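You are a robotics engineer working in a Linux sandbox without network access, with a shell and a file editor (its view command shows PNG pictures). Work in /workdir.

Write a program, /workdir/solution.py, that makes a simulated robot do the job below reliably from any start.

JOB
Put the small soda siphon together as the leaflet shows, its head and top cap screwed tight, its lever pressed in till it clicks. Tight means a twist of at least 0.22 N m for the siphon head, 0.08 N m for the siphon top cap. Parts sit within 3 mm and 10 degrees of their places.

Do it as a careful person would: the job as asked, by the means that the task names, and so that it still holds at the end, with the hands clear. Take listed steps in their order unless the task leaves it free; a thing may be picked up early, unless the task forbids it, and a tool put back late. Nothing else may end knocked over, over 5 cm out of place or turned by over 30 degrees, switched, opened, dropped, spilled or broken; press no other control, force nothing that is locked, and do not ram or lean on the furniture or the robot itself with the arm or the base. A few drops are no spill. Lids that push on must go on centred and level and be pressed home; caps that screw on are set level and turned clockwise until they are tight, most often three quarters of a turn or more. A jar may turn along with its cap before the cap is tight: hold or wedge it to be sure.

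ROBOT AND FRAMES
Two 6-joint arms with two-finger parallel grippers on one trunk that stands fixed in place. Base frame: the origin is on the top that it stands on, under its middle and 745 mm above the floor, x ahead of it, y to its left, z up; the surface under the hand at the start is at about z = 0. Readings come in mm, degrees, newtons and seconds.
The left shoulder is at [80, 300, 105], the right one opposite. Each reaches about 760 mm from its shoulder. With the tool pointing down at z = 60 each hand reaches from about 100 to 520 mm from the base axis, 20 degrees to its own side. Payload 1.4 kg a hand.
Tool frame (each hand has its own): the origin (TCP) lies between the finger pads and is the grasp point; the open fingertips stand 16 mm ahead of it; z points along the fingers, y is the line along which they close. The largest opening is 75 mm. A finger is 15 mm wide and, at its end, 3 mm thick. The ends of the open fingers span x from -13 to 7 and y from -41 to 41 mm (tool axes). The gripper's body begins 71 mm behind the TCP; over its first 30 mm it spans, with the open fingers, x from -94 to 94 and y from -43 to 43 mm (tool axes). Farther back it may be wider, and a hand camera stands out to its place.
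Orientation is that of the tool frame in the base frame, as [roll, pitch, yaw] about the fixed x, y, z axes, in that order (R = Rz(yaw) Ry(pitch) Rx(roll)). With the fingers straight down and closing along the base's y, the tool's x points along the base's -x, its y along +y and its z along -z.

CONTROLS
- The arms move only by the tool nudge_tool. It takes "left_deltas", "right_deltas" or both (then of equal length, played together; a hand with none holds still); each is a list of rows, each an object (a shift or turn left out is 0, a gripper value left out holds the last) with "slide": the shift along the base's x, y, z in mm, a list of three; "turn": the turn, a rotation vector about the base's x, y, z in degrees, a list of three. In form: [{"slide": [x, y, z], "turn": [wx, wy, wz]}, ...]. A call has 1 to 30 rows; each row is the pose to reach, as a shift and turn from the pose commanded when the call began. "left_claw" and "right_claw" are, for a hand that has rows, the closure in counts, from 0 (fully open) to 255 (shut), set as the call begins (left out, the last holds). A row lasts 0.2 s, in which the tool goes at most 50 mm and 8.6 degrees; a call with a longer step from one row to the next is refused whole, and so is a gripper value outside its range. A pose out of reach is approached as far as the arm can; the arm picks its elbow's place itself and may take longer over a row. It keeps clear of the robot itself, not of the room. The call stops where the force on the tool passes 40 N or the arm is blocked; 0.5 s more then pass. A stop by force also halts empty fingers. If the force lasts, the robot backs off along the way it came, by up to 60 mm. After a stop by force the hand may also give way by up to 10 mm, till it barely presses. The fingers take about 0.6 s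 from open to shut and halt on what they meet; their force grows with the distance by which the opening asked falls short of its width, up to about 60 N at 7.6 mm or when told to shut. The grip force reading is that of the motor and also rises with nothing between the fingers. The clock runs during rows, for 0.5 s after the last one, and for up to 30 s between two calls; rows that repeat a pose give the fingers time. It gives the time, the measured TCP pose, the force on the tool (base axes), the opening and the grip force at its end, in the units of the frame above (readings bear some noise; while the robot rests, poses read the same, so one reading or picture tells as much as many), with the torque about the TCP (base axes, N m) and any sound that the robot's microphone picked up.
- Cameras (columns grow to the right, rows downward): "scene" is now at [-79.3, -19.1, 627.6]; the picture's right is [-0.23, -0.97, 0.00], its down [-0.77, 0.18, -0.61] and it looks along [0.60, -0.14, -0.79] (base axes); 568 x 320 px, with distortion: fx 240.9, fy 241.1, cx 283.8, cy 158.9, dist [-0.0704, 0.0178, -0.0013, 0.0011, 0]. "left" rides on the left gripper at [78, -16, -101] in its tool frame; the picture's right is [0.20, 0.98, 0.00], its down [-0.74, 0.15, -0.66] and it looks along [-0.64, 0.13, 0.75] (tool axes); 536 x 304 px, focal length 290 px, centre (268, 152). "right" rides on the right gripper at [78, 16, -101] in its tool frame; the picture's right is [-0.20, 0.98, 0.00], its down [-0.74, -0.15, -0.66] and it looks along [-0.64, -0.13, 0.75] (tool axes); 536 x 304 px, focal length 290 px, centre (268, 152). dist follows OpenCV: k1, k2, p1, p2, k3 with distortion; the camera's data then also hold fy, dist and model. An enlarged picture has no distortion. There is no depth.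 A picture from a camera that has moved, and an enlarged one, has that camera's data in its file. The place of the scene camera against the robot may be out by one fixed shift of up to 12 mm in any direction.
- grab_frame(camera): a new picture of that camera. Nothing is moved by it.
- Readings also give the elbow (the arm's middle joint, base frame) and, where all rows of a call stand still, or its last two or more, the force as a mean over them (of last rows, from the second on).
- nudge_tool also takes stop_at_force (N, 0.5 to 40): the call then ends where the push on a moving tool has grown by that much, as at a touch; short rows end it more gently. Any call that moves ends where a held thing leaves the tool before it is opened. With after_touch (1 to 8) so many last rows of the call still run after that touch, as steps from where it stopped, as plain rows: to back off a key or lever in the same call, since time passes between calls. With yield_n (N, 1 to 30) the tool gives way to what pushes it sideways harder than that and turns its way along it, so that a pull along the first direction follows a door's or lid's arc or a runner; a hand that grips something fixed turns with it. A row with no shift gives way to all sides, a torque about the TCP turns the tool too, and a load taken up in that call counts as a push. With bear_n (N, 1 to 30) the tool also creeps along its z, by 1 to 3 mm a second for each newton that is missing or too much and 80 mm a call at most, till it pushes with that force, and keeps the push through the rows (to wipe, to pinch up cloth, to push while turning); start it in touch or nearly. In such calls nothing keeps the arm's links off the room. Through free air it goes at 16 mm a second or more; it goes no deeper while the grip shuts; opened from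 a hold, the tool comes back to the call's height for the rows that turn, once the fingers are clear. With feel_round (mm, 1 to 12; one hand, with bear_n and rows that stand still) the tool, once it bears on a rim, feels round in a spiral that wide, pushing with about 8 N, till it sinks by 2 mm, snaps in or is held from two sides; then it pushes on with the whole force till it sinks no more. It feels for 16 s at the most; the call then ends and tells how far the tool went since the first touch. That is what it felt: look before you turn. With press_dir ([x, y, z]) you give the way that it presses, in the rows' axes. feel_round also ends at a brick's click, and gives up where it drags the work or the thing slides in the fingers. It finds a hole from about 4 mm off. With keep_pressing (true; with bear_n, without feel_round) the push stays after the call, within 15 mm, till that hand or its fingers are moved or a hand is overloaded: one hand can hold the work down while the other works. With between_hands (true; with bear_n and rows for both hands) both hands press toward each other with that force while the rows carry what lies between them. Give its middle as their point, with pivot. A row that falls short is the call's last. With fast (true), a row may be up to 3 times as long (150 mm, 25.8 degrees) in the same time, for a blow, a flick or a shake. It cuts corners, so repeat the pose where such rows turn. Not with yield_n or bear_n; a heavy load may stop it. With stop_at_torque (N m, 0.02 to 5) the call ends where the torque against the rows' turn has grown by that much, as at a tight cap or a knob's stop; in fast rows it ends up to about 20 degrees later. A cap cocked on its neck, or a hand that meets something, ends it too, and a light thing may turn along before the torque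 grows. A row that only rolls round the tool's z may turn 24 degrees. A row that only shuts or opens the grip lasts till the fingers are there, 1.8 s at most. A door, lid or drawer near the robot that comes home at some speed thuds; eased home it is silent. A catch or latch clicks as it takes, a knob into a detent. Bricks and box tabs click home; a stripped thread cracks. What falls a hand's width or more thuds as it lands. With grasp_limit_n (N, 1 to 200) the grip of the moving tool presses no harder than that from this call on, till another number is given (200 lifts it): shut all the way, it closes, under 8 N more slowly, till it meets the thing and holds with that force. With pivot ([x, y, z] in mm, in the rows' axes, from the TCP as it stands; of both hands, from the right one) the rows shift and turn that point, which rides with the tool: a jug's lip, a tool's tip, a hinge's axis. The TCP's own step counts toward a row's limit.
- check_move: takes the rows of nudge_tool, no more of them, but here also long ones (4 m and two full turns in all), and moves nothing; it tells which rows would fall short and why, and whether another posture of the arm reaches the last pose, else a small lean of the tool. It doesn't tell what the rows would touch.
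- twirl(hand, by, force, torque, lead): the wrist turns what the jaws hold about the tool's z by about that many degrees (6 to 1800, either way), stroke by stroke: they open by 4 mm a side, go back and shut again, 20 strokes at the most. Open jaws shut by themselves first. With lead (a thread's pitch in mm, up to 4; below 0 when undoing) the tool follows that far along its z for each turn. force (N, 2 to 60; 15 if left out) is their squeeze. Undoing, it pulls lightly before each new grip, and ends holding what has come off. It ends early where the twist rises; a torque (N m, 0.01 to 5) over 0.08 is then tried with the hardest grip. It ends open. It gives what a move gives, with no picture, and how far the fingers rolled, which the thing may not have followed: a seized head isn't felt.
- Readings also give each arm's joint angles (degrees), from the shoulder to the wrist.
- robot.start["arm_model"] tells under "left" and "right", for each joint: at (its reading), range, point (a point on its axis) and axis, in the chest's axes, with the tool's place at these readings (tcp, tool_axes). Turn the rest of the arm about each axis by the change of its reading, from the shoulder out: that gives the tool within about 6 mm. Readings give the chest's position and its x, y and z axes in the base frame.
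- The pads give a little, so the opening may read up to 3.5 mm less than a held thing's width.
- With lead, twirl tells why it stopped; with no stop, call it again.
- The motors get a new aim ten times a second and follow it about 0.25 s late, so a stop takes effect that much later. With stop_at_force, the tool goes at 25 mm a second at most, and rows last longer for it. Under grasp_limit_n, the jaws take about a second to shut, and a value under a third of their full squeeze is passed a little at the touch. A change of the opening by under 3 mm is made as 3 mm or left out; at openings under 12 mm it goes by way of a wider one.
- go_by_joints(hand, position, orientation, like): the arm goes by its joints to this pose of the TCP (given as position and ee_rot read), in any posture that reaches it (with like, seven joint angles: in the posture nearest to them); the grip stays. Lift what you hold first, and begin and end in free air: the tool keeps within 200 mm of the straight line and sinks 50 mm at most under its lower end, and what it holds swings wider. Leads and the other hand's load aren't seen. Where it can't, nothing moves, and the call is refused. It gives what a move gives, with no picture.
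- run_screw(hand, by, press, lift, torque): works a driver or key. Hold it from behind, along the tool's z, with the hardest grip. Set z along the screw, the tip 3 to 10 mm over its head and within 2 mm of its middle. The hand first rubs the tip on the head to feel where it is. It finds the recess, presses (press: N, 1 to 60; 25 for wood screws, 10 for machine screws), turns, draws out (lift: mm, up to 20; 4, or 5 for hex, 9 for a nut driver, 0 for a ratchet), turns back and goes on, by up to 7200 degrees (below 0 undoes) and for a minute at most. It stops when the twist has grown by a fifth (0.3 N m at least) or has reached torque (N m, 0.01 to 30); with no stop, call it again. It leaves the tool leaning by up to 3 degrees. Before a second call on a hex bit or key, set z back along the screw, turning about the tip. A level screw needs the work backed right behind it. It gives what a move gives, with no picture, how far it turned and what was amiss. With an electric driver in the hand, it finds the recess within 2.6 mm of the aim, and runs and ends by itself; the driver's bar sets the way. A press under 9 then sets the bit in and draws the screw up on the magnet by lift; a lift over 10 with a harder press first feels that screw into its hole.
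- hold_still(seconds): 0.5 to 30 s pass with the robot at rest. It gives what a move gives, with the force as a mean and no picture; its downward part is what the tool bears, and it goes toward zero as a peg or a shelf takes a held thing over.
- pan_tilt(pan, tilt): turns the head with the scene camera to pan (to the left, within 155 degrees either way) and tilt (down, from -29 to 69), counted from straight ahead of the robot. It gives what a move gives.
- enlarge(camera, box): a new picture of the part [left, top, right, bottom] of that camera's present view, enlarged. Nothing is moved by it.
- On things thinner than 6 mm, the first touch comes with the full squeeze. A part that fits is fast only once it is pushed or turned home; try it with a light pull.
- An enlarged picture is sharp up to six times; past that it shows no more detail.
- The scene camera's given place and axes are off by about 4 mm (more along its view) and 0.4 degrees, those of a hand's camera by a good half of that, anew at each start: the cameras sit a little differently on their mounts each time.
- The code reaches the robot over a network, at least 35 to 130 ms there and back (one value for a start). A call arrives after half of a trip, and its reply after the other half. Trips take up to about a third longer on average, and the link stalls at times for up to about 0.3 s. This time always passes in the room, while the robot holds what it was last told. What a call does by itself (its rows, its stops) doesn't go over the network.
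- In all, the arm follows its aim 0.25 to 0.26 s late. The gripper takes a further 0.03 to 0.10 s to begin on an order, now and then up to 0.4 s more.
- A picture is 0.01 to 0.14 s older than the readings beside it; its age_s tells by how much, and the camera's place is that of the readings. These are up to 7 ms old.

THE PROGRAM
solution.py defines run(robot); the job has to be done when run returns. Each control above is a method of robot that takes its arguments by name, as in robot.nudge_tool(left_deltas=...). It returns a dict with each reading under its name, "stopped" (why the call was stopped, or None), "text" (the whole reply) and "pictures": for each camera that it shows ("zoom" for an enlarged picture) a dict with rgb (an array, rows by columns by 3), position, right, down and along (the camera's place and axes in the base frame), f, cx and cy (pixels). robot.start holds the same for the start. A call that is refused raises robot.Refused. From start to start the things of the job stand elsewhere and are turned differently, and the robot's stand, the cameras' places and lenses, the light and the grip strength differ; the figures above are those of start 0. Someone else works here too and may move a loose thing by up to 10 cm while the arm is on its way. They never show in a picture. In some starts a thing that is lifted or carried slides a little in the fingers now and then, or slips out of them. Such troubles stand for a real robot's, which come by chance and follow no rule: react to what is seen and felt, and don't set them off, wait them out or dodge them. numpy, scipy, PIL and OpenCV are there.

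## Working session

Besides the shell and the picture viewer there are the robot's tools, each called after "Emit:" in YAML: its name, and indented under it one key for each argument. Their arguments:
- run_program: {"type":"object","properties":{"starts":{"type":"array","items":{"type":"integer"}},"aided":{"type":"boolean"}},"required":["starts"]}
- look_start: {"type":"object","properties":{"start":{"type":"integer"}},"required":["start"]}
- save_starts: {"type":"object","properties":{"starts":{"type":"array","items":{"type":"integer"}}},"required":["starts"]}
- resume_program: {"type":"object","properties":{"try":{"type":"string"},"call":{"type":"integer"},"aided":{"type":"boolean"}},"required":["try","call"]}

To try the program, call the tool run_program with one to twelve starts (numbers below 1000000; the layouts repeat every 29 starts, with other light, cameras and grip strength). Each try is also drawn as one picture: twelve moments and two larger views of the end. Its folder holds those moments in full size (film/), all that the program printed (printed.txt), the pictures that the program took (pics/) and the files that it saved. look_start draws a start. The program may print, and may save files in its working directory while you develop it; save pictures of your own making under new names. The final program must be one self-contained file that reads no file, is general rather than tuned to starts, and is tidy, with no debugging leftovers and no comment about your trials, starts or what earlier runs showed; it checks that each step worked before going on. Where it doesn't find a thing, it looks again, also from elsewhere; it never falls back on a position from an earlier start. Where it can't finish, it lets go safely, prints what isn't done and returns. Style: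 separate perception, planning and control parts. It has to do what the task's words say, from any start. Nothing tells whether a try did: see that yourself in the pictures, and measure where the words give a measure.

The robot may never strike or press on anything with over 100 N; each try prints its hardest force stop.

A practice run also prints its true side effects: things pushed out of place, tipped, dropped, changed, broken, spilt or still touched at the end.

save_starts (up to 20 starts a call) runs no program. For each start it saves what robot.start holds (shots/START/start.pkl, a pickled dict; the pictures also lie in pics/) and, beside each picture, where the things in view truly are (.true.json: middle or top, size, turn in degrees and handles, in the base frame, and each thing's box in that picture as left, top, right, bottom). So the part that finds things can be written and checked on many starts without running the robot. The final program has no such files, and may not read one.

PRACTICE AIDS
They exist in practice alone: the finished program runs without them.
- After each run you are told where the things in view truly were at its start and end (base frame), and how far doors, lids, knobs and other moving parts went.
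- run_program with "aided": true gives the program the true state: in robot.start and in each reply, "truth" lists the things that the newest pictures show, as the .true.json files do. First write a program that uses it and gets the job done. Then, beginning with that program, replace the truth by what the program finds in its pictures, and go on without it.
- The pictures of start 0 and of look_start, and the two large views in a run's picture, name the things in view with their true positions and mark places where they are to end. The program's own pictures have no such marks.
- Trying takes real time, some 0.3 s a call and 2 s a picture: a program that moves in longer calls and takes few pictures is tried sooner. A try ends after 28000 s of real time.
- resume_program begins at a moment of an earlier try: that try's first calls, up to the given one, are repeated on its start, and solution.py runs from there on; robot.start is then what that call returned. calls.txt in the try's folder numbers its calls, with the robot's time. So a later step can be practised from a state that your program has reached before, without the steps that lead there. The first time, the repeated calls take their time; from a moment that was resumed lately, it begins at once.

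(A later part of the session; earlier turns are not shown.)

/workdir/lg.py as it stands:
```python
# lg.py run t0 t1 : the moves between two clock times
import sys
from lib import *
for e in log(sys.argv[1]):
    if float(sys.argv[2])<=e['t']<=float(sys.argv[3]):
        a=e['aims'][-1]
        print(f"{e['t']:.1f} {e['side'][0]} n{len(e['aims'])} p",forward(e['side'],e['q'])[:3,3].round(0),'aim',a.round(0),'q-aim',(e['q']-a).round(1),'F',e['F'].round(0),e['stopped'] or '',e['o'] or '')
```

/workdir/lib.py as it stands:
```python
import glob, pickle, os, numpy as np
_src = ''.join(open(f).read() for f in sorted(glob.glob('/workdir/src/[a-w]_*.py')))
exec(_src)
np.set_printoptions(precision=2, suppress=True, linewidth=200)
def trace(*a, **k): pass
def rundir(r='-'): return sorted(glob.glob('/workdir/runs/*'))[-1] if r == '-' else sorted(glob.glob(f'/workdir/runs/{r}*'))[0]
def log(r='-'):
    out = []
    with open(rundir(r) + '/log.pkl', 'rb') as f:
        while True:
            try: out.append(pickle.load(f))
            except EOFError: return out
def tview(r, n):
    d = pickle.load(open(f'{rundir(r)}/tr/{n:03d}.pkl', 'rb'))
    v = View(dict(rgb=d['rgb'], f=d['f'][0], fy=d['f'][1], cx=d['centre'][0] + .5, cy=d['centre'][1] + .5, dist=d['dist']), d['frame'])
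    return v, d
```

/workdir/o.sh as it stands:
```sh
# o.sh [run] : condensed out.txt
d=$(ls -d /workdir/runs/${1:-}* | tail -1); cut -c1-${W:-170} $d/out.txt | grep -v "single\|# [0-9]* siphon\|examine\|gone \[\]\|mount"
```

Emit:
run_program:
  starts: [1,3,4,5,6,8,9,10,11,12]

```text
start 1: the program ran to its end; ended at 680 s after 491 calls; force stops 0; side effects: none; picture: runs/052_start1/film.png
truly, at the start (base frame, mm): small siphon bottle middle [364.0, 47.0, 93.0], turned 119.0 degrees; neck seal middle [264.0, 236.0, 6.0], turned 165.0 degrees; dip tube middle [538.0, 289.0, 100.0], turned -151.0 degrees; valve plunger middle [452.0, 220.0, 19.0], turned 121.0 degrees; valve spring middle [410.0, 189.0, 8.0], turned 52.0 degrees; siphon head middle [404.0, 478.0, 13.0], turned 156.0 degrees; siphon lever middle [178.0, -65.0, 7.0], turned 13.0 degrees; siphon top cap middle [109.0, 50.0, 14.0], turned -165.0 degrees; tube stand middle [538.0, 289.0, 25.0], turned -151.0 degrees; bicarbonate box middle [202.0, -442.0, 85.0], turned -145.0 degrees; siphon leaflet middle [784.0, 206.0, 133.0], turned -140.0 degrees
truly, at the end (base frame, mm): small siphon bottle middle [319.0, -13.0, 93.0], turned 138.0 degrees; dip tube middle [319.0, -12.0, 113.0], turned 168.0 degrees; siphon head middle [310.0, -30.0, 202.0], turned 62.0 degrees; siphon lever middle [101.0, -83.0, 7.0], turned 14.0 degrees; siphon top cap middle [109.0, 50.0, 14.0], turned -165.0 degrees
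  STOPPED 334 stopped in row 19 (left hand): the held thing left the tool; the commanded pose is now the measu
  STOPPED 347 stopped in row 20 (left hand): the held thing left the tool; the commanded pose is now the measu
Trouble: the left hand is held back
Trouble: the right hand is held back
Trouble: the right hand fell short of its goal
Trouble: the lever is not where it was
Trouble: there is no way to grip the lever
Trouble: there is no way to grip the lever
Trouble: there is no way to grip the lever
Trouble: there is no way to grip the lever
Trouble: there is no way to grip the lever
Not done: put the lever in place; put the spring in place; put the cap in place; screw the cap tight; take the

start 3: the program ran to its end; ended at 1221 s after 842 calls; force stops 0; side effects: none; picture: runs/052_start3/film.png
truly, at the start (base frame, mm): small siphon bottle middle [108.0, -132.0, 93.0], turned 127.0 degrees; neck seal middle [374.0, 27.0, 6.0], turned 121.0 degrees; dip tube middle [330.0, 127.0, 100.0], turned -85.0 degrees; valve plunger middle [141.0, -236.0, 19.0], turned -140.0 degrees; siphon head middle [199.0, 248.0, 13.0], turned -7.0 degrees; siphon lever middle [487.0, -218.0, 7.0], turned 26.0 degrees; siphon top cap middle [252.0, -361.0, 14.0], turned -132.0 degrees; siphon leaflet middle [557.0, 363.0, 133.0], turned -95.0 degrees; tube stand middle [330.0, 127.0, 25.0], turned -85.0 degrees; bicarbonate box middle [605.0, -520.0, 85.0], turned -100.0 degrees
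truly, at the end (base frame, mm): small siphon bottle middle [235.0, -12.0, 93.0], turned 112.0 degrees; valve spring middle [235.0, -12.0, 231.0], turned -154.0 degrees; siphon head middle [216.0, -18.0, 202.0], turned 16.0 degrees; siphon lever middle [260.0, -5.0, 225.0], turned 15.0 degrees; siphon top cap middle [235.0, -12.0, 238.0], turned 3.0 degrees; tube stand middle [330.0, 127.0, 25.0], turned -85.0 degrees
Trouble: the head cannot be seen on the siphon
  STOPPED 667 stopped in row 20 (left hand): the held thing left the tool; the commanded pose is now the measu
Trouble: the left hand is held back
Trouble: the left hand is held back
  STOPPED 741 stopped in row 20 (left hand): the held thing left the tool; the commanded pose is now the measu
Trouble: the left hand is held back
  STOPPED 779 stopped in row 21 (left hand): the held thing left the tool; the commanded pose is now the measu
Trouble: the left hand is held back
Trouble: the left hand is held back
Trouble: the left hand is held back
Not done: screw the cap tight; take the hands clear

start 4: the program ran to its end; ended at 1215 s after 862 calls; force stops 0; side effects: none; picture: runs/052_start4/film.png
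truly, at the start (base frame, mm): small siphon bottle middle [398.0, 102.0, 93.0], turned -142.0 degrees; neck seal middle [269.0, 227.0, 6.0], turned 7.0 degrees; dip tube middle [354.0, 214.0, 100.0], turned -89.0 degrees; valve plunger middle [239.0, -321.0, 19.0], turned 56.0 degrees; valve spring middle [490.0, -188.0, 8.0], turned 49.0 degrees; siphon head middle [170.0, 158.0, 13.0], turned 104.0 degrees; siphon lever middle [279.0, -166.0, 7.0], turned 132.0 degrees; siphon top cap middle [347.0, -316.0, 14.0], turned -4.0 degrees; tube stand middle [354.0, 214.0, 25.0], turned -89.0 degrees; siphon leaflet middle [568.0, 384.0, 133.0], turned -95.0 degrees; bicarbonate box middle [605.0, -520.0, 85.0], turned -100.0 degrees
truly, at the end (base frame, mm): small siphon bottle middle [306.0, -11.0, 93.0], turned -47.0 degrees; siphon head middle [321.0, -23.0, 202.0], turned 139.0 degrees; siphon lever middle [286.0, 7.0, 225.0], turned 138.0 degrees; siphon top cap middle [306.0, -11.0, 238.0], turned 59.0 degrees
Trouble: the seal is not where it was
Trouble: the head cannot be seen on the siphon
  STOPPED 751 stopped in row 19 (right hand): the held thing left the tool; the commanded pose is now the meas
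  STOPPED 777 stopped in row 19 (right hand): the held thing left the tool; the commanded pose is now the meas
Trouble: the right hand is held back
Trouble: the left hand fell short of its goal
The siphon is put together.

start 5: the program ran to its end; ended at 605 s after 450 calls; force stops 0; side effects: none; picture: runs/052_start5/film.png
truly, at the start (base frame, mm): small siphon bottle middle [169.0, 5.0, 93.0], turned -61.0 degrees; neck seal middle [322.0, 168.0, 6.0], turned 125.0 degrees; dip tube middle [414.0, 214.0, 100.0], turned -134.0 degrees; siphon head middle [530.0, 236.0, 13.0], turned 139.0 degrees; siphon lever middle [258.0, 31.0, 7.0], turned 170.0 degrees; siphon top cap middle [156.0, -136.0, 14.0], turned -74.0 degrees; tube stand middle [414.0, 214.0, 25.0], turned -134.0 degrees; bicarbonate box middle [166.0, -477.0, 85.0], turned -145.0 degrees; siphon leaflet middle [740.0, 160.0, 133.0], turned -130.0 degrees
truly, at the end (base frame, mm): small siphon bottle middle [248.0, -37.0, 93.0], turned -73.0 degrees; valve plunger middle [248.0, -37.0, 224.0], turned 14.0 degrees; siphon head middle [267.0, -43.0, 202.0], turned 162.0 degrees; siphon lever middle [258.0, 31.0, 7.0], turned 170.0 degrees; siphon top cap middle [156.0, -136.0, 14.0], turned -74.0 degrees
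Trouble: the seal is not where it was
  STOPPED 179 stopped in row 9 (left hand): the held thing left the tool; the commanded pose is now the measur
Trouble: the left hand was stopped: stopped in row 9 (left hand): the held thing left the tool; the commanded 
Trouble: there is no way to grip the lever
Trouble: there is no way to grip the lever
Trouble: there is no way to grip the lever
Trouble: there is no way to grip the lever
Trouble: there is no way to grip the lever
Trouble: there is no way to grip the lever
Not done: put the lever in place; put the spring in place; put the cap in place; screw the cap tight; take the

start 6: the program ran to its end; ended at 1123 s after 785 calls; force stops 0; side effects: none; picture: runs/052_start6/film.png
truly, at the start (base frame, mm): small siphon bottle middle [151.0, -130.0, 93.0], turned -81.0 degrees; neck seal middle [411.0, -178.0, 6.0], turned -106.0 degrees; dip tube middle [599.0, 18.0, 100.0], turned -166.0 degrees; valve plunger middle [236.0, 26.0, 19.0], turned 125.0 degrees; valve spring middle [386.0, -87.0, 8.0], turned -100.0 degrees; siphon head middle [393.0, 83.0, 15.0], turned -18.0 degrees; siphon lever middle [308.0, -4.0, 7.0], turned 167.0 degrees; siphon top cap middle [348.0, -144.0, 14.0], turned 90.0 degrees; siphon leaflet middle [727.0, -274.0, 133.0], turned 179.0 degrees; tube stand middle [599.0, 18.0, 25.0], turned -166.0 degrees
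truly, at the end (base frame, mm): small siphon bottle middle [280.0, 106.0, 93.0], turned 27.0 degrees; siphon head middle [296.0, 95.0, 202.0], turned 144.0 degrees; siphon lever middle [258.0, 121.0, 225.0], turned 145.0 degrees; siphon top cap middle [280.0, 106.0, 238.0], turned 115.0 degrees
  STOPPED 185 stopped in row 6 (left hand): the held thing left the tool; the commanded pose is now the measur
Trouble: the left hand was stopped: stopped in row 6 (left hand): the held thing left the tool; the commanded 
The siphon is put together.

start 8: the program ran to its end; ended at 1039 s after 722 calls; force stops 0; side effects: none; picture: runs/052_start8/film.png
truly, at the start (base frame, mm): small siphon bottle middle [295.0, 97.0, 93.0], turned 96.0 degrees; neck seal middle [389.0, 161.0, 6.0], turned -148.0 degrees; dip tube middle [479.0, 331.0, 100.0], turned -122.0 degrees; valve plunger middle [202.0, 11.0, 19.0], turned 123.0 degrees; valve spring middle [435.0, 96.0, 8.0], turned -92.0 degrees; siphon lever middle [293.0, 222.0, 7.0], turned 125.0 degrees; siphon top cap middle [190.0, -95.0, 14.0], turned 103.0 degrees; tube stand middle [480.0, 331.0, 25.0], turned -122.0 degrees; bicarbonate box middle [166.0, -407.0, 85.0], turned -145.0 degrees; siphon leaflet middle [746.0, 254.0, 133.0], turned -140.0 degrees
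truly, at the end (base frame, mm): small siphon bottle middle [296.0, 99.0, 93.0], turned 86.0 degrees; dip tube middle [297.0, 98.0, 113.0], turned 165.0 degrees; siphon head middle [311.0, 86.0, 202.0], turned 140.0 degrees; siphon lever middle [275.0, 115.0, 225.0], turned 141.0 degrees; siphon top cap middle [296.0, 99.0, 238.0], turned 130.0 degrees
The siphon is put together.

start 9: the program ran to its end; ended at 1481 s after 1001 calls; force stops 0; side effects: none; picture: runs/052_start9/film.png
truly, at the start (base frame, mm): small siphon bottle middle [394.0, -171.0, 93.0], turned 25.0 degrees; neck seal middle [308.0, 256.0, 6.0], turned -13.0 degrees; dip tube middle [400.0, 276.0, 100.0], turned -121.0 degrees; valve plunger middle [209.0, 181.0, 19.0], turned 4.0 degrees; siphon head middle [357.0, 441.0, 13.0], turned -47.0 degrees; siphon lever middle [299.0, -68.0, 7.0], turned 11.0 degrees; siphon top cap middle [402.0, 71.0, 14.0], turned 75.0 degrees; tube stand middle [400.0, 276.0, 25.0], turned -121.0 degrees; siphon leaflet middle [611.0, 387.0, 133.0], turned -85.0 degrees; bicarbonate box middle [655.0, -470.0, 85.0], turned -100.0 degrees
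truly, at the end (base frame, mm): small siphon bottle middle [265.0, 44.0, 93.0], turned -32.0 degrees; valve plunger middle [265.0, 44.0, 224.0], turned -73.0 degrees; valve spring middle [264.0, 45.0, 231.0], turned -111.0 degrees; siphon head middle [253.0, 60.0, 202.0], turned -54.0 degrees; siphon lever middle [281.0, 24.0, 225.0], turned -51.0 degrees; siphon top cap middle [265.0, 44.0, 238.0], turned 81.0 degrees
  STOPPED 702 stopped in row 20 (right hand): the held thing left the tool; the commanded pose is now the meas
Trouble: the right hand is held back
  STOPPED 809 stopped in row 19 (right hand): the held thing left the tool; the commanded pose is now the meas
Trouble: the right hand is held back
Trouble: the left hand fell short of its goal
Trouble: the right hand is held back
Trouble: the right hand is held back
Trouble: the right hand is held back
Not done: screw the cap tight; take the hands clear

start 10: the program ran to its end; ended at 1031 s after 707 calls; force stops 0; side effects: none; picture: runs/052_start10/film.png
truly, at the start (base frame, mm): small siphon bottle middle [130.0, -74.0, 93.0], turned -75.0 degrees; neck seal middle [157.0, 166.0, 6.0], turned 84.0 degrees; dip tube middle [335.0, 155.0, 100.0], turned -76.0 degrees; valve plunger middle [185.0, -246.0, 19.0], turned 142.0 degrees; valve spring middle [385.0, -234.0, 8.0], turned 156.0 degrees; siphon head middle [241.0, 282.0, 13.0], turned 96.0 degrees; siphon lever middle [252.0, -229.0, 7.0], turned 139.0 degrees; siphon top cap middle [432.0, 24.0, 14.0], turned -142.0 degrees; tube stand middle [335.0, 154.0, 25.0], turned -76.0 degrees; siphon leaflet middle [521.0, 444.0, 133.0], turned -86.0 degrees; bicarbonate box middle [555.0, -470.0, 85.0], turned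 -100.0 degrees
truly, at the end (base frame, mm): small siphon bottle middle [300.0, 5.0, 93.0], turned 126.0 degrees; siphon head middle [312.0, 20.0, 202.0], turned -129.0 degrees; siphon lever middle [283.0, -16.0, 225.0], turned -129.0 degrees; siphon top cap middle [300.0, 5.0, 238.0], turned -164.0 degrees
The siphon is put together.

start 11: the program ran to its end; ended at 1204 s after 842 calls; force stops 0; side effects: none; picture: runs/052_start11/film.png
truly, at the start (base frame, mm): small siphon bottle middle [452.0, 345.0, 93.0], turned -132.0 degrees; neck seal middle [284.0, 91.0, 6.0], turned -60.0 degrees; dip tube middle [419.0, 220.0, 100.0], turned -134.0 degrees; valve plunger middle [172.0, -33.0, 19.0], turned -84.0 degrees; valve spring middle [74.0, 88.0, 8.0], turned -76.0 degrees; siphon head middle [339.0, -9.0, 13.0], turned -18.0 degrees; siphon lever middle [177.0, 72.0, 7.0], turned 139.0 degrees; siphon top cap middle [46.0, 150.0, 14.0], turned 135.0 degrees; tube stand middle [419.0, 220.0, 25.0], turned -134.0 degrees; siphon leaflet middle [684.0, 248.0, 133.0], turned -135.0 degrees
truly, at the end (base frame, mm): small siphon bottle middle [239.0, 2.0, 93.0], turned 104.0 degrees; siphon head middle [250.0, -14.0, 202.0], turned 125.0 degrees; siphon lever middle [224.0, 24.0, 225.0], turned 125.0 degrees; siphon top cap middle [239.0, 2.0, 238.0], turned 80.0 degrees
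Trouble: the head cannot be seen on the siphon
Trouble: the cap cannot be seen over the siphon
Trouble: the cap cannot be seen over the siphon
Trouble: the cap cannot be seen over the siphon
Trouble: the cap cannot be seen over the siphon
The siphon is put together.

start 12: the program ran to its end; ended at 286 s after 264 calls; force stops 0; side effects: none; picture: runs/052_start12/film.png
truly, at the start (base frame, mm): small siphon bottle middle [280.0, 384.0, 93.0], turned 123.0 degrees; neck seal middle [376.0, 67.0, 6.0], turned 14.0 degrees; dip tube middle [537.0, 310.0, 100.0], turned -121.0 degrees; valve plunger middle [282.0, 219.0, 19.0], turned 159.0 degrees; siphon head middle [607.0, 422.0, 13.0], turned -70.0 degrees; siphon lever middle [273.0, 68.0, 7.0], turned -103.0 degrees; siphon top cap middle [234.0, -116.0, 14.0], turned 80.0 degrees; bicarbonate box middle [166.0, -407.0, 85.0], turned -145.0 degrees
truly, at the end (base frame, mm): small siphon bottle middle [340.0, -42.0, 93.0], turned 78.0 degrees; neck seal middle [341.0, -41.0, 185.0], turned -5.0 degrees; dip tube middle [341.0, -41.0, 113.0], turned -174.0 degrees; valve plunger middle [282.0, 219.0, 19.0], turned 159.0 degrees; valve spring middle [328.0, 199.0, 8.0], turned -173.0 degrees; siphon head middle [397.0, 84.0, 13.0], turned -176.0 degrees; siphon lever middle [273.0, 68.0, 7.0], turned -103.0 degrees; siphon top cap middle [234.0, -116.0, 14.0], turned 80.0 degrees
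Trouble: the head cannot be seen over the siphon
Trouble: the bottle is not where it was
Trouble: the bottle is not where it was
Trouble: the head cannot be seen over the siphon
Trouble: the bottle is not where it was
Trouble: the head cannot be seen over the siphon
Not done: put the head in place; screw the head tight; put the plunger in place; put the lever in place; put t
```

```bash
cd /workdir; W=130 sh o.sh 052_start3 | sed -n '/STEP 10/,$p' | grep -v "# " | head -48 | cut -c1-130
```

```text
===== STEP 10 screw the cap tight: call 560 clock 773.9 real 648 cpu 73
holding t786.5 right p [234.37 -23.13 114.96] lag [ 0.87 -0.57 -0.1 ] E [-0.29  1.46 -0.21 -0.07] F [3.3 2.1 0.2] M [-0.15  0.05 -
stroke cap h 228.4 span 95 short -0.4 twist 0.05 own 0.15 E 0.01 holder -0.02 w 33.3
stroke cap h 228.0 span 95 short -0.4 twist 0.01 own 0.07 E 0.01 holder 0.02 w 33.0
stroke cap h 227.6 span 95 short -0.2 twist 0.03 own 0.07 E -0.04 holder 0.03 w 32.7
stroke cap h 227.2 span 95 short -0.5 twist 0.03 own 0.12 E 0.04 holder 0.00 w 32.4
stroke cap h 226.8 span 95 short -0.0 twist 0.06 own 0.04 E -0.08 holder -0.06 w 32.7
stroke cap h 226.4 span 95 short -0.2 twist -0.01 own 0.07 E 0.03 holder 0.06 w 33.0
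stroke cap h 226.0 span 95 short -0.1 twist 0.06 own 0.09 E -0.08 holder 0.00 w 33.3
stroke cap h 225.6 span 95 short 0.4 twist 0.09 own 0.04 E -0.18 holder -0.05 w 33.0
stroke cap h 225.2 span 95 short -0.3 twist 0.05 own 0.12 E 0.01 holder -0.03 w 32.7
stroke cap h 224.8 span 95 short -0.1 twist 0.08 own 0.12 E -0.10 holder -0.02 w 32.4
stroke cap h 224.4 span 95 short -0.1 twist 0.03 own 0.05 E -0.07 holder 0.03 w 32.7
stroke cap h 224.0 span 95 short 1.5 twist 0.41 own 0.49 E -0.48 holder -0.26 w 33.3
stroke cap h 224.0 span 95 short 1.4 twist 0.41 own 0.50 E -0.48 holder -0.24 w 33.3
  STOPPED 667 stopped in row 20 (left hand): the held thing left the tool; the commanded pose is now the measured one
stroke cap h 224.0 span 95 short 2.8 twist -0.04 own -0.10 E 0.00 holder 0.01 w 11.7
Trouble: the left hand is held back
holding t1014.6 right p [234.82 -22.99 114.21] lag [-0.68  0.85  0.1 ] E [ 0.19 -2.18  0.67  0.07] F [0.9 0.9 0.2] M [ 0.   -0.07 
Trouble: the left hand is held back
holding t1047.1 right p [234.68 -22.86 116.09] lag [-0.6   0.62  0.  ] E [ 0.31 -1.81  0.48  0.1 ] F [-0.9 -2.8 -0.7] M [ 0.02 -0.
stroke cap h 224.0 span 95 short 2.2 twist 0.41 own 0.42 E -0.57 holder -0.25 w 33.3
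  STOPPED 741 stopped in row 20 (left hand): the held thing left the tool; the commanded pose is now the measured one
stroke cap h 224.0 span 95 short 1.5 twist -0.02 own -0.07 E 0.00 holder -0.01 w 1.8
Trouble: the left hand is held back
holding t1116.9 right p [235.43 -23.79 115.14] lag [0.29 1.45 0.4 ] E [ 2.13 -3.71 -0.06  0.57] F [0.  1.4 0.3] M [ 0.13 -0.07  0.
  STOPPED 779 stopped in row 21 (left hand): the held thing left the tool; the commanded pose is now the measured one
stroke cap h 224.0 span 95 short -1.6 twist -0.01 own -0.05 E 0.00 holder -0.01 w 0.9
Trouble: the left hand is held back
holding t1165.5 right p [237.21 -17.89 114.99] lag [0.05 3.4  0.4 ] E [ 3.55 -7.84 -0.23  0.95] F [ 0.2 -1.9  0.9] M [-0.09  0.03 
Trouble: the left hand is held back
holding t1198.6 right p [238.63 -16.02 115.13] lag [0.15 2.78 0.4 ] E [ 2.68 -6.5   0.35  0.75] F [ 0.  -0.9 -0.2] M [-0.03 -0.05 
Trouble: the left hand is held back
Not done: screw the cap tight; take the hands clear
```

```bash
cd /workdir && for s in 1 3 4 5 6 8 9 10 11; do echo -n "$s head: "; grep "^stroke head.*holder" runs/052_start$s/out.txt | awk '{printf "%s ", $10}'; echo; echo -n "$s cap: "; grep "^stroke cap" runs/052_start$s/out.txt | awk '{printf "%s ", $10}'; echo; done
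```

```text
1 head: 0.06 0.00 0.04 0.08 -0.00 0.13 0.09 0.13 0.07 0.03 0.33 0.45 0.00 0.02 0.48 0.44 0.39 
1 cap: 
3 head: 0.11 0.18 0.13 0.04 0.12 0.13 0.05 0.14 0.16 0.09 0.19 0.57 0.53 0.56 0.71 0.68 0.75 
3 cap: 0.05 0.01 0.03 0.03 0.06 -0.01 0.06 0.09 0.05 0.08 0.03 0.41 0.41 -0.04 0.41 -0.02 -0.01 
4 head: 0.15 0.09 0.09 0.11 0.14 0.11 0.09 0.10 0.12 0.13 0.05 0.44 0.51 0.50 0.46 0.52 0.47 
4 cap: 0.08 0.11 0.11 0.05 0.12 0.07 0.08 0.13 0.11 0.10 0.05 0.11 0.39 -0.03 0.18 0.27 -0.04 0.26 0.35 0.27 
5 head: 0.16 0.11 0.16 0.04 0.10 0.14 0.18 0.16 0.14 0.10 0.10 0.47 0.38 0.33 
5 cap: 
6 head: 0.08 0.05 0.06 0.01 0.09 0.07 0.06 0.10 0.03 0.04 0.06 0.09 0.55 0.54 0.64 
6 cap: 0.07 0.10 0.10 0.05 0.11 0.09 0.06 0.01 0.08 0.06 0.10 0.07 0.07 0.34 0.35 0.31 0.31 
8 head: 0.13 0.12 0.10 0.09 0.10 0.13 0.12 0.04 0.08 0.08 0.09 0.05 0.40 0.52 0.64 
8 cap: -0.00 0.08 0.09 0.11 0.09 0.07 0.11 0.04 0.05 0.07 0.07 0.07 0.07 0.38 0.39 0.38 
9 head: 0.08 0.11 0.08 0.04 0.11 0.09 0.12 0.05 0.04 0.06 0.06 0.09 0.29 0.35 0.38 
9 cap: 0.05 0.06 0.01 0.07 0.09 0.07 -0.03 0.07 0.10 0.06 0.08 0.18 0.01 0.29 0.15 0.17 0.33 0.31 0.16 0.19 0.17 0.00 0.08 0.19 0.15 0.08 0.15 0.13 0.07 0.12 0.31 
10 head: 0.07 0.07 0.08 0.04 0.05 0.12 0.11 0.07 0.08 0.01 0.52 0.51 0.57 
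10 cap: 0.14 0.10 0.04 0.05 0.01 0.12 0.08 0.07 0.05 0.05 0.09 0.31 0.25 0.34 
11 head: 0.01 0.03 0.02 0.03 0.09 0.09 0.09 0.07 0.08 0.05 0.04 0.47 0.48 0.60 0.41 0.49 0.43 
11 cap: 0.10 0.07 0.07 0.07 0.04 0.05 0.04 0.04 0.03 0.04 0.02 0.06 0.26 0.24 0.35 
```

```bash
cd /workdir && python3 lg.py 052_start3 988 1032 | cut -c1-140 | grep -v "claw" | head -50; W=130 sh o.sh 052_start3 | sed -n '/STEP 10/,$p' | grep "# " | head -8
```

```text
992.1 l n15 p [228. -14. 255.] aim [-74.   2.  79.  68. -35. -46.] q-aim [ 1.2 -0.4  0.7  0.1  1.6  0.5] F [-1.  4. -3.]  
992.9 l n1 p [228. -14. 255.] aim [-74.   2.  79.  68. -35. -46.] q-aim [ 1.2 -0.4  0.7  0.1  1.6  0.5] F [ 1.  2. -2.]  
993.7 l n1 p [227. -17. 257.] aim [-75.   2.  78.  68. -36. -46.] q-aim [ 1.2 -0.4  0.8  0.3  1.6 -0. ] F [-1.  1. -1.]  
994.5 l n1 p [226. -17. 257.] aim [-75.   2.  78.  68. -37. -46.] q-aim [ 1.1 -0.3  0.8  0.4  1.4 -0.3] F [ 1.  3. -1.]  
995.5 l n2 p [229. -14. 253.] aim [-73.   2.  79.  68. -35. -46.] q-aim [ 0.9  0.   0.3  0.5  1.1 -0. ] F [-0.  5. -6.]  
996.4 l n2 p [228. -10. 251.] aim [-73.   2.  79.  68. -34. -46.] q-aim [ 0.8 -0.   0.1  0.8  1.1 -0.2] F [-1.  4. -3.]  
998.0 l n5 p [206.  -0. 271.] aim [-76.   2.  72.  79. -34. -50.] q-aim [ 1.1 -0.7  1.4 -0.4  1.6  0. ] F [ 1.  4. -3.]  
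998.8 r n1 p [234. -25. 118.] aim [ 32. -14. 162. -51. -59.  -5.] q-aim [-0.  -0.  -0.  -0.   0.3  0.2] F [-3. -2.  0.]  
1001.8 r n7 p [234. -76. 142.] aim [ 19. -29. 161. -29. -72. -10.] q-aim [ 0.7  0.5  0.1 -0.3  1.2  0.4] F [ 0.  1. -1.]  
1003.0 l n3 p [207.   3. 268.] aim [-75.   2.  73.  78. -33. -50.] q-aim [ 0.8 -0.2  0.7  0.1  1.1 -0.1] F [-3.  4. -4.]  
1003.9 r n2 p [234. -75. 143.] aim [ 19. -29. 161. -30. -71. -10.] q-aim [ 0.2 -0.2  0.  -0.1  0.6  0.5] F [ 1. -1. -1.]  
1004.9 r n1 p [233. -75. 142.] aim [ 19. -28. 160. -30. -73. -11.] q-aim [ 0.5 -0.1  0.5 -1.   0.9  1.2] F [-1. -1.  1.]  
1006.8 r n3 p [234. -67. 139.] aim [ 21. -25. 162. -35. -70. -10.] q-aim [-0.  -0.3 -0.1 -0.6  0.3  0.9] F [-0. -1.  1.]  
1009.0 r n8 p [233. -28. 118.] aim [ 31. -13. 162. -50. -60.  -6.] q-aim [ 0.  -0.4  0.2 -0.2  0.3  0.5] F [-1. -1.  1.]  
1009.8 r n1 p [233. -27. 118.] aim [ 32. -13. 162. -50. -60.  -6.] q-aim [ 0.1 -0.2  0.5 -1.1  0.9  1.1] F [-3. -0.  2.]  
1010.6 r n1 p [232. -27. 116.] aim [ 31. -13. 162. -50. -61.  -7.] q-aim [ 0.1  0.1  0.5 -1.2  0.6  0.9] F [-0.  1. -1.]  
1011.4 r n1 p [232. -27. 116.] aim [ 31. -14. 162. -49. -61.  -6.] q-aim [ 0.2  0.4  0.5 -1.3  0.5  0.8] F [-0.  0. -1.]  
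1013.8 r n1 p [234. -27. 117.] aim [ 31. -14. 162. -49. -61.  -6.] q-aim [ 0.2  0.4  0.4 -1.5  0.8  0.8] F [-2. -0.  0.]  
1014.6 r n1 p [233. -26. 117.] aim [ 32. -13. 162. -51. -60.  -6.] q-aim [ 0.3 -0.1 -0.1  0.3  0.3  0. ] F [1. 1. 0.]  
1018.4 l n16 p [245.   6. 281.] aim [-45.   4.  70.  79.  42.  60.] q-aim [-0.  -0.2  0.3  0.4 -1.2 -0.2] F [-2.  0. -2.]  
1020.7 l n5 p [237. -17. 256.] aim [-49.   3.  78.  70.  40.  55.] q-aim [-0.1  0.3  0.1  0.5 -1.1 -0.1] F [ 3. -2.  2.]  
1024.2 l n15 p [227. -16. 254.] aim [-74.   2.  78.  69. -36. -47.] q-aim [ 1.  -0.7  1.2 -0.3  1.3  0.1] F [ 2. -5.  4.]  
1025.0 l n1 p [227. -16. 254.] aim [-74.   2.  78.  69. -36. -47.] q-aim [ 1.  -0.7  1.3 -0.3  1.5  0.2] F [ 0.  1. -0.]  
1025.8 l n1 p [225. -18. 258.] aim [-75.   3.  77.  69. -37. -47.] q-aim [ 0.9 -0.8  1.2  0.   1.6  0.1] F [-0.  2. -2.]  
1026.6 l n1 p [225. -18. 257.] aim [-75.   3.  77.  69. -37. -47.] q-aim [ 1.  -0.8  1.2  0.2  1.6 -0. ] F [ 1.  2. -3.]  
1027.6 l n2 p [227. -15. 255.] aim [-74.   2.  78.  69. -35. -47.] q-aim [ 0.9 -0.1  0.2  0.2  1.1  0.2] F [-0. -6.  3.]  
1028.5 l n2 p [227. -14. 253.] aim [-73.   2.  79.  69. -34. -46.] q-aim [ 0.7 -0.   0.2  0.1  1.2 -0.1] F [-1. -0. -0.]  
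1030.3 l n5 p [206.  -4. 271.] aim [-76.   3.  71.  79. -35. -51.] q-aim [ 1.2 -0.5  1.8 -0.6  1.5  0.4] F [ 2.  5. -8.]  
1031.3 r n1 p [233. -26. 117.] aim [ 32. -13. 162. -51. -60.  -6.] q-aim [ 0.1  0.   0.  -0.  -0.   0. ] F [ 1. -0.  0.]  
  # 168 sight bottle 0.67 n400 [233.95 -13.29  -0.86] axis [-0.22 -0.4 ]
  # 169 sight bottle 0.59 n299 [235.85  -9.1    0.15] axis [-0.13 -0.35]
  # 170 sight bottle 0.66 n421 [234.57 -15.15  -0.78] axis [-0.12 -0.2 ]
  # 171 sight bottle 0.60 n325 [235.28  -9.82   0.15] axis [-0.16 -0.6 ]
  # 172 sight bottle 0.66 n417 [234.62 -15.76  -1.11] axis [-0.05 -0.13]
  # 173 sight bottle 0.59 n328 [236.42  -9.54  -0.18] axis [-0.1  -0.52]
  # 174 sight bottle 0.66 n416 [234.32 -15.53  -0.32] axis [ 0.06 -0.21]
  # 175 sight bottle 0.60 n340 [236.    -9.72   0.39] axis [ 0.13 -0.13]
```

```bash
cd /workdir && W=120 sh o.sh 052_start1 | sed -n '/STEP 5/,/STEP 6/p' | grep -v "# " | tail -14; W=120 sh o.sh 052_start4 | sed -n '/STEP 10/,$p' | grep -v "# " | tail -16 | head -12;  W=120 sh o.sh 052_start9 | sed -n '/STEP 10/,$p' | grep -v "# " | sed -n 12,26p
```

```text
  STOPPED 751 stopped in row 19 (right hand): the held thing left the tool; the commanded pose is now the measured one
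stroke cap h 224.0 span 85 short -1.8 twist -0.03 own -0.11 E 0.00 holder -0.03 w 0.0
stroke cap h 224.0 span 85 short 0.4 twist 0.18 own 0.21 E -0.23 holder -0.10 w 32.0
stroke cap h 224.0 span 85 short 1.7 twist 0.27 own 0.27 E -0.36 holder -0.18 w 32.6
  STOPPED 777 stopped in row 19 (right hand): the held thing left the tool; the commanded pose is now the measured one
stroke cap h 224.0 span 85 short -1.6 twist -0.04 own -0.11 E 0.00 holder 0.00 w 4.4
Trouble: the right hand is held back
holding t1130.9 right p [301.72 -19.99 114.7 ] lag [-1.4  -0.65  0.2 ] E [-1.81 -1.3   2.57 -0.15] F [0.  0.3 4.4] M [-0
Trouble: the left hand fell short of its goal
holding t1153.8 right p [301.39 -20.4  115.07] lag [-1.76  0.32  0.1 ] E [-2.68 -2.58  3.38 -0.29] F [ 4.  -0.7  3. ] M 
stroke cap h 224.0 span 85 short 1.5 twist 0.26 own 0.30 E -0.33 holder -0.15 w 33.3
stroke cap h 224.0 span 85 short 1.5 twist 0.35 own 0.37 E -0.34 holder -0.34 w 33.3
stroke cap h 225.4 span 90 short 0.3 twist 0.06 own 0.07 E -0.08 holder -0.02 w 32.7
stroke cap h 225.0 span 90 short 0.4 twist 0.08 own 0.07 E -0.17 holder 0.01 w 32.7
stroke cap h 224.6 span 90 short 0.7 twist 0.18 own 0.20 E -0.22 holder -0.11 w 32.7
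  STOPPED 702 stopped in row 20 (right hand): the held thing left the tool; the commanded pose is now the measured one
stroke cap h 224.3 span 90 short -2.1 twist 0.01 own -0.06 E 0.00 holder -0.09 w 0.0
stroke cap h 224.0 span 90 short 1.9 twist 0.29 own 0.25 E -0.37 holder -0.26 w 32.9
Trouble: the right hand is held back
holding t1053.7 left p [275.41  46.26 117.28] lag [-1.89 -0.85  0.5 ] E [-1.45 -0.09  0.44  0.42] F [ 0.6 -0.3 -0.5] M [
stroke cap h 224.0 span 90 short -0.4 twist 0.15 own 0.24 E -0.08 holder -0.12 w 29.4
stroke cap h 224.0 span 90 short -0.2 twist 0.17 own 0.14 E -0.17 holder -0.21 w 29.8
stroke cap h 224.0 span 90 short 2.3 twist 0.33 own 0.31 E -0.46 holder -0.21 w 33.2
stroke cap h 224.0 span 90 short 2.2 twist 0.31 own 0.32 E -0.42 holder -0.19 w 33.2
stroke cap h 224.0 span 90 short -0.2 twist 0.16 own 0.21 E -0.15 holder -0.12 w 30.2
stroke cap h 224.0 span 90 short -0.1 twist 0.19 own 0.22 E -0.25 holder -0.10 w 29.6
stroke cap h 224.0 span 90 short -0.2 twist 0.17 own 0.23 E -0.20 holder -0.07 w 29.6
```

```bash
cd /workdir && wc -l src/*.py && cat src/p_job.py
```

```text
   200 src/a_geom.py
   191 src/b_shapes.py
   134 src/c_parts.py
   276 src/d_vision.py
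   113 src/e_calib.py
   154 src/f_scene.py
   227 src/f_sight.py
   133 src/f_survey.py
   197 src/g_collide.py
   292 src/h_plan.py
   234 src/k_hand.py
   242 src/m_moves.py
   221 src/n_siphon.py
   240 src/p_job.py
    74 src/x_dev.py
  2928 total


# =====================================================================================
# The job
# =====================================================================================

class Job:
    """The steps of the leaflet. Each starts from what is known of the table, so that it can be tried again."""

    TRIES = 6

    def __init__(self, robot):
        self.mover = Mover(robot)
        self.link, self.world, self.hands = self.mover.link, self.mover.world, self.mover.hands
        self.eyes, self.planner, self.survey = self.mover.eyes, self.mover.planner, Survey(self.mover.eyes)
        self.steps = [('look at the table', self.prepare), ('stand the bottle between the arms', self.site_bottle)]
        for name in ORDER:
            self.steps.append((f'put the {name} in place', functools.partial(self.fit, self.world.things[name])))
            if PARTS[name].pitch:
                self.steps.append((f'screw the {name} tight', functools.partial(self.screw, PARTS[name])))
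        self.steps.append(('take the hands clear', self.clear))

    def run(self):
        while self.steps:
            title, step = self.steps[0]
            checkpoint(self, title)
            if not self.persist(step):
                with contextlib.suppress(Trouble):
                    self.clear()
                print('Not done: ' + '; '.join(title for title, _ in self.steps))
                return
            self.steps.pop(0)
        print('The siphon is put together.')

    def persist(self, step):
        for attempt in range(self.TRIES):
            try:
                if attempt:
                    self.recover()
                step()
                return True
            except Trouble as trouble:
                print(f'Trouble: {trouble}')
        return False

    # ---- finding things

    def missing(self):
        held = [hand.load for hand in self.hands.values()]
        return [thing for thing in self.world.things.values() if thing.T is None and thing.name not in self.world.fitted and thing not in held]

    def prepare(self):
        self.world.ground.learn(self.eyes.camera('scene'))
        for hand in self.hands.values():
            self.mover.rise(hand)
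            if not self.eyes.measure_mount(hand):
                self.eyes.measure_mount(hand)
        for hand in self.hands.values():
            hand.travel([hand.joints, FOLDED])
        self.link.call('pan_tilt', pan=0, tilt=55)
        self.survey.find('scene', self.missing(), closely=True)
        for hand in self.hands.values():
            self.take_bearings(hand)
            self.mover.rest(hand)
        self.hunt(self.missing())

    def take_bearings(self, hand):
        """Learn where a hand truly is, by looking at standing things from two sides and from a safe distance."""
        marks = [thing for thing in self.world.loose() if thing.standing and thing.name not in ('tube', 'spring')]
        blind, looks = None, 0
        for thing in marks[:3] * 2:
            point = apply(thing.T, thing.shape.middle)
            for lookout in self.planner.lookouts(hand, point, (10, 25, 40), (270, 330), 25 if looks else 45, blind=blind)[:1]:
                self.mover.go(hand, lookout.plan)
                if self.eyes.sight(hand, thing):
                    blind, looks = heading(point - self.eyes.camera(hand.side).eye), looks + 1
                    near = sorted(marks, key=lambda mark: norm(mark.centre - hand.pose[:3, 3]))
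                    list(itertools.islice((mark for mark in near if mark is not thing and self.eyes.glance(hand, mark)), 2))
            if looks == 2:
                return
        raise Trouble(f'the {hand.side} hand cannot take its bearings')

    def hunt(self, things):
        """Search for things from more and more places. Gives those that are still missing."""
        for camera in ('scene',) + SIDES:
            things = things and self.survey.find(camera, things)
        if things:
            for hand in self.hands.values():
                self.mover.rest(hand)
            things = self.survey.find('scene', things, closely=True)
        for point in self.survey.hiding_places() if things else ():
            lookouts = [option for hand in self.hands.values() if hand.load is None
                        for option in self.planner.lookouts(hand, point, (-15, 0, 15, 30), (300, 370), 30)]
            for _, hand, joints in best_first(lookouts)[:1] if things else ():
                hand.open()
                self.mover.go(hand, joints)
                things = self.survey.find(hand.side, things)
        return things

    def check_table(self):
        """Find again whatever has gone from its place."""
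        gone = self.survey.vanished() + [thing for thing in self.world.loose() if thing.suspect]
        print('  gone', [thing.name for thing in gone])
        for thing in gone:
            thing.lose()
        self.hunt([thing for thing in self.missing() if thing in gone])

    def recover(self):
        for hand in self.hands.values():
            hand.relax(keep_weight=True)
            if hand.load is not None:
                with contextlib.suppress(Trouble):
                    self.mover.check_load(hand)
        self.check_table()

    def need(self, *things):
        for thing in self.hunt([thing for thing in self.missing() if thing in things]):
            raise Trouble(f'the {thing.name} cannot be found')

    def holder_of(self, thing):
        return next((hand for hand in self.hands.values() if hand.load is thing), None)

    # ---- the steps

    def site_bottle(self):
        bottle = self.world.bottle
        self.set_down_loads()
        self.need(bottle)
        site = self.planner.best_site()
        print('site', site, self.planner.site)
        if norm(site - self.planner.site) > 1:
            self.mover.carry_bottle(site)

    def set_down_loads(self):
        for hand in self.hands.values():
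            if hand.load is not None:
                self.mover.lay_down(hand)

    def fit(self, thing):
        self.need(self.world.bottle)
        if thing.name not in self.world.fitted:
            self.put_in(thing)
        self.check_seat(thing)

    def put_in(self, thing):
        self.need(thing)
        hand = self.holder_of(thing) or self.fetch(thing)
        self.check_table()
        self.need(self.world.bottle)
        matings = self.planner.matings(hand, thing.part, thing.in_hand, [self.mover.find_slot()] if thing.name == 'lever' else None)
        if not matings:
            self.set_down_loads()
            raise Trouble(f'the {thing.name} cannot be fitted as it is held')
        mating = Mating(self.mover, hand, matings[0].plan)
        mating.present()
        mating.insert()
        mating.let_go()

    def check_seat(self, thing):
        """Make sure that a part has stayed where it was put: by seeing it there, or else by finding it nowhere else."""
        guess = self.world.bottle.T @ self.world.fitted[thing.name]
        T = self.mover.find_seated(thing, guess)
        print('seated', thing.name, None if T is None else (T[:3, 3] - guess[:3, 3], np.degrees(T[:2, 2])))
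        if T is None:
            self.world.unfit(thing)
            if not self.hunt([thing]) and any(self.mover.look_down_on(hand, thing) for hand in self.hands.values()):
                raise Trouble(f'the {thing.name} has fallen off the siphon')
            self.world.fit(thing, guess)
        elif T[2, 3] > guess[2, 3] + 2.8:
            raise Trouble(f'the {thing.name} sits too high')
        elif thing.part.pitch:
            self.world.fit(thing, T)

    def fetch(self, thing):
        """Pick a part up, after whatever it takes to make that possible. Gives the hand."""
        def merit(spins):
            return max([option.merit for option in self.planner.picks(thing, spins)], default=-99)

        if merit(None) < 20 and self.planner.resettings(thing):
            self.mover.reset(thing)
        if thing.name == 'lever':
            slot, turns = self.mover.find_slot(), np.arange(0, 360, 10)
            merits = np.array([merit([slot - turn]) for turn in turns])
            steady = ndimage.minimum_filter1d(merits, 3, mode='wrap') - turns / 60
            print('lever merits', merits.round())
            if merits[0] < steady.max() - 4:
                self.turn_siphon(turns[np.argmax(steady)])
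                self.mover.find_slot()
        return self.mover.pick(thing, lambda: self.planner.picks(thing, [slot_heading(self.world)] if thing.name == 'lever' else None))[0]

    def turn_siphon(self, angle):
        """Turn the whole siphon clockwise by its tight head."""
        head = PARTS['head']
        yaws, hand = max(((self.planner.sweeps(hand, head)[0], hand) for hand in self.hands.values()), key=lambda way: len(way[0]))
        if len(yaws) < 6:
            raise Trouble('no hand can turn the siphon')
        spare = max(0, len(yaws) - 23) // 2
        goal = slot_heading(self.world) - angle
        with Turning(self.mover, hand, head, yaws[spare], yaws[-1 - spare]) as turning:
            for _ in range(10):
                turning.wind_back()
                self.mover.confirm(hand, self.world.bottle)
                left = (slot_heading(self.world) - goal + 20) % 360 - 20
                if left < 5:
                    return
                turning.stroke(min(left, turning.first - turning.last))

    def screw(self, part):
        self.need(self.world.bottle)
        ways = self.planner.screwings(part)
        if not ways:
            raise Trouble(f'there is no way to screw the {part.name} on')
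        _, hand, (hold, first, last) = ways[0]
        holder, firm, thing = self.mover.partner(hand), 0, self.world.things[part.name]
        with self.mover.holding(holder, hold), Turning(self.mover, hand, part, first, last) as turning:
            strokes = math.ceil((360 * (turning.height - part.seat) / part.pitch + 150) / (first - last))
            for count in range(1, strokes + 8):
                turning.wind_back()
                firm = firm + 1 if turning.stroke(holder=holder) > 0.19 else 0
                if firm >= (3 if count >= strokes else 5):
                    break
        T = self.mover.find_seated(thing, self.world.bottle.T @ self.world.fitted[part.name])
        if T is None:
            raise Trouble(f'the {part.name} cannot be seen on the siphon')
        print('screwed', T[:3, 3], heading(T[:3, 0]))
        self.world.fit(thing, T)
        if firm < 3 or T[2, 3] > part.seat + 2.2:
            raise Trouble(f'the {part.name} is not tight')
        self.world.fit(thing, pose(rotation=T[:3, :3]))
        if part.name == 'head':
            self.mover.find_slot()

    def clear(self):
        self.set_down_loads()
        for hand in self.hands.values():
            self.mover.rest(hand)


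def run(robot):
    Job(robot).run()
```

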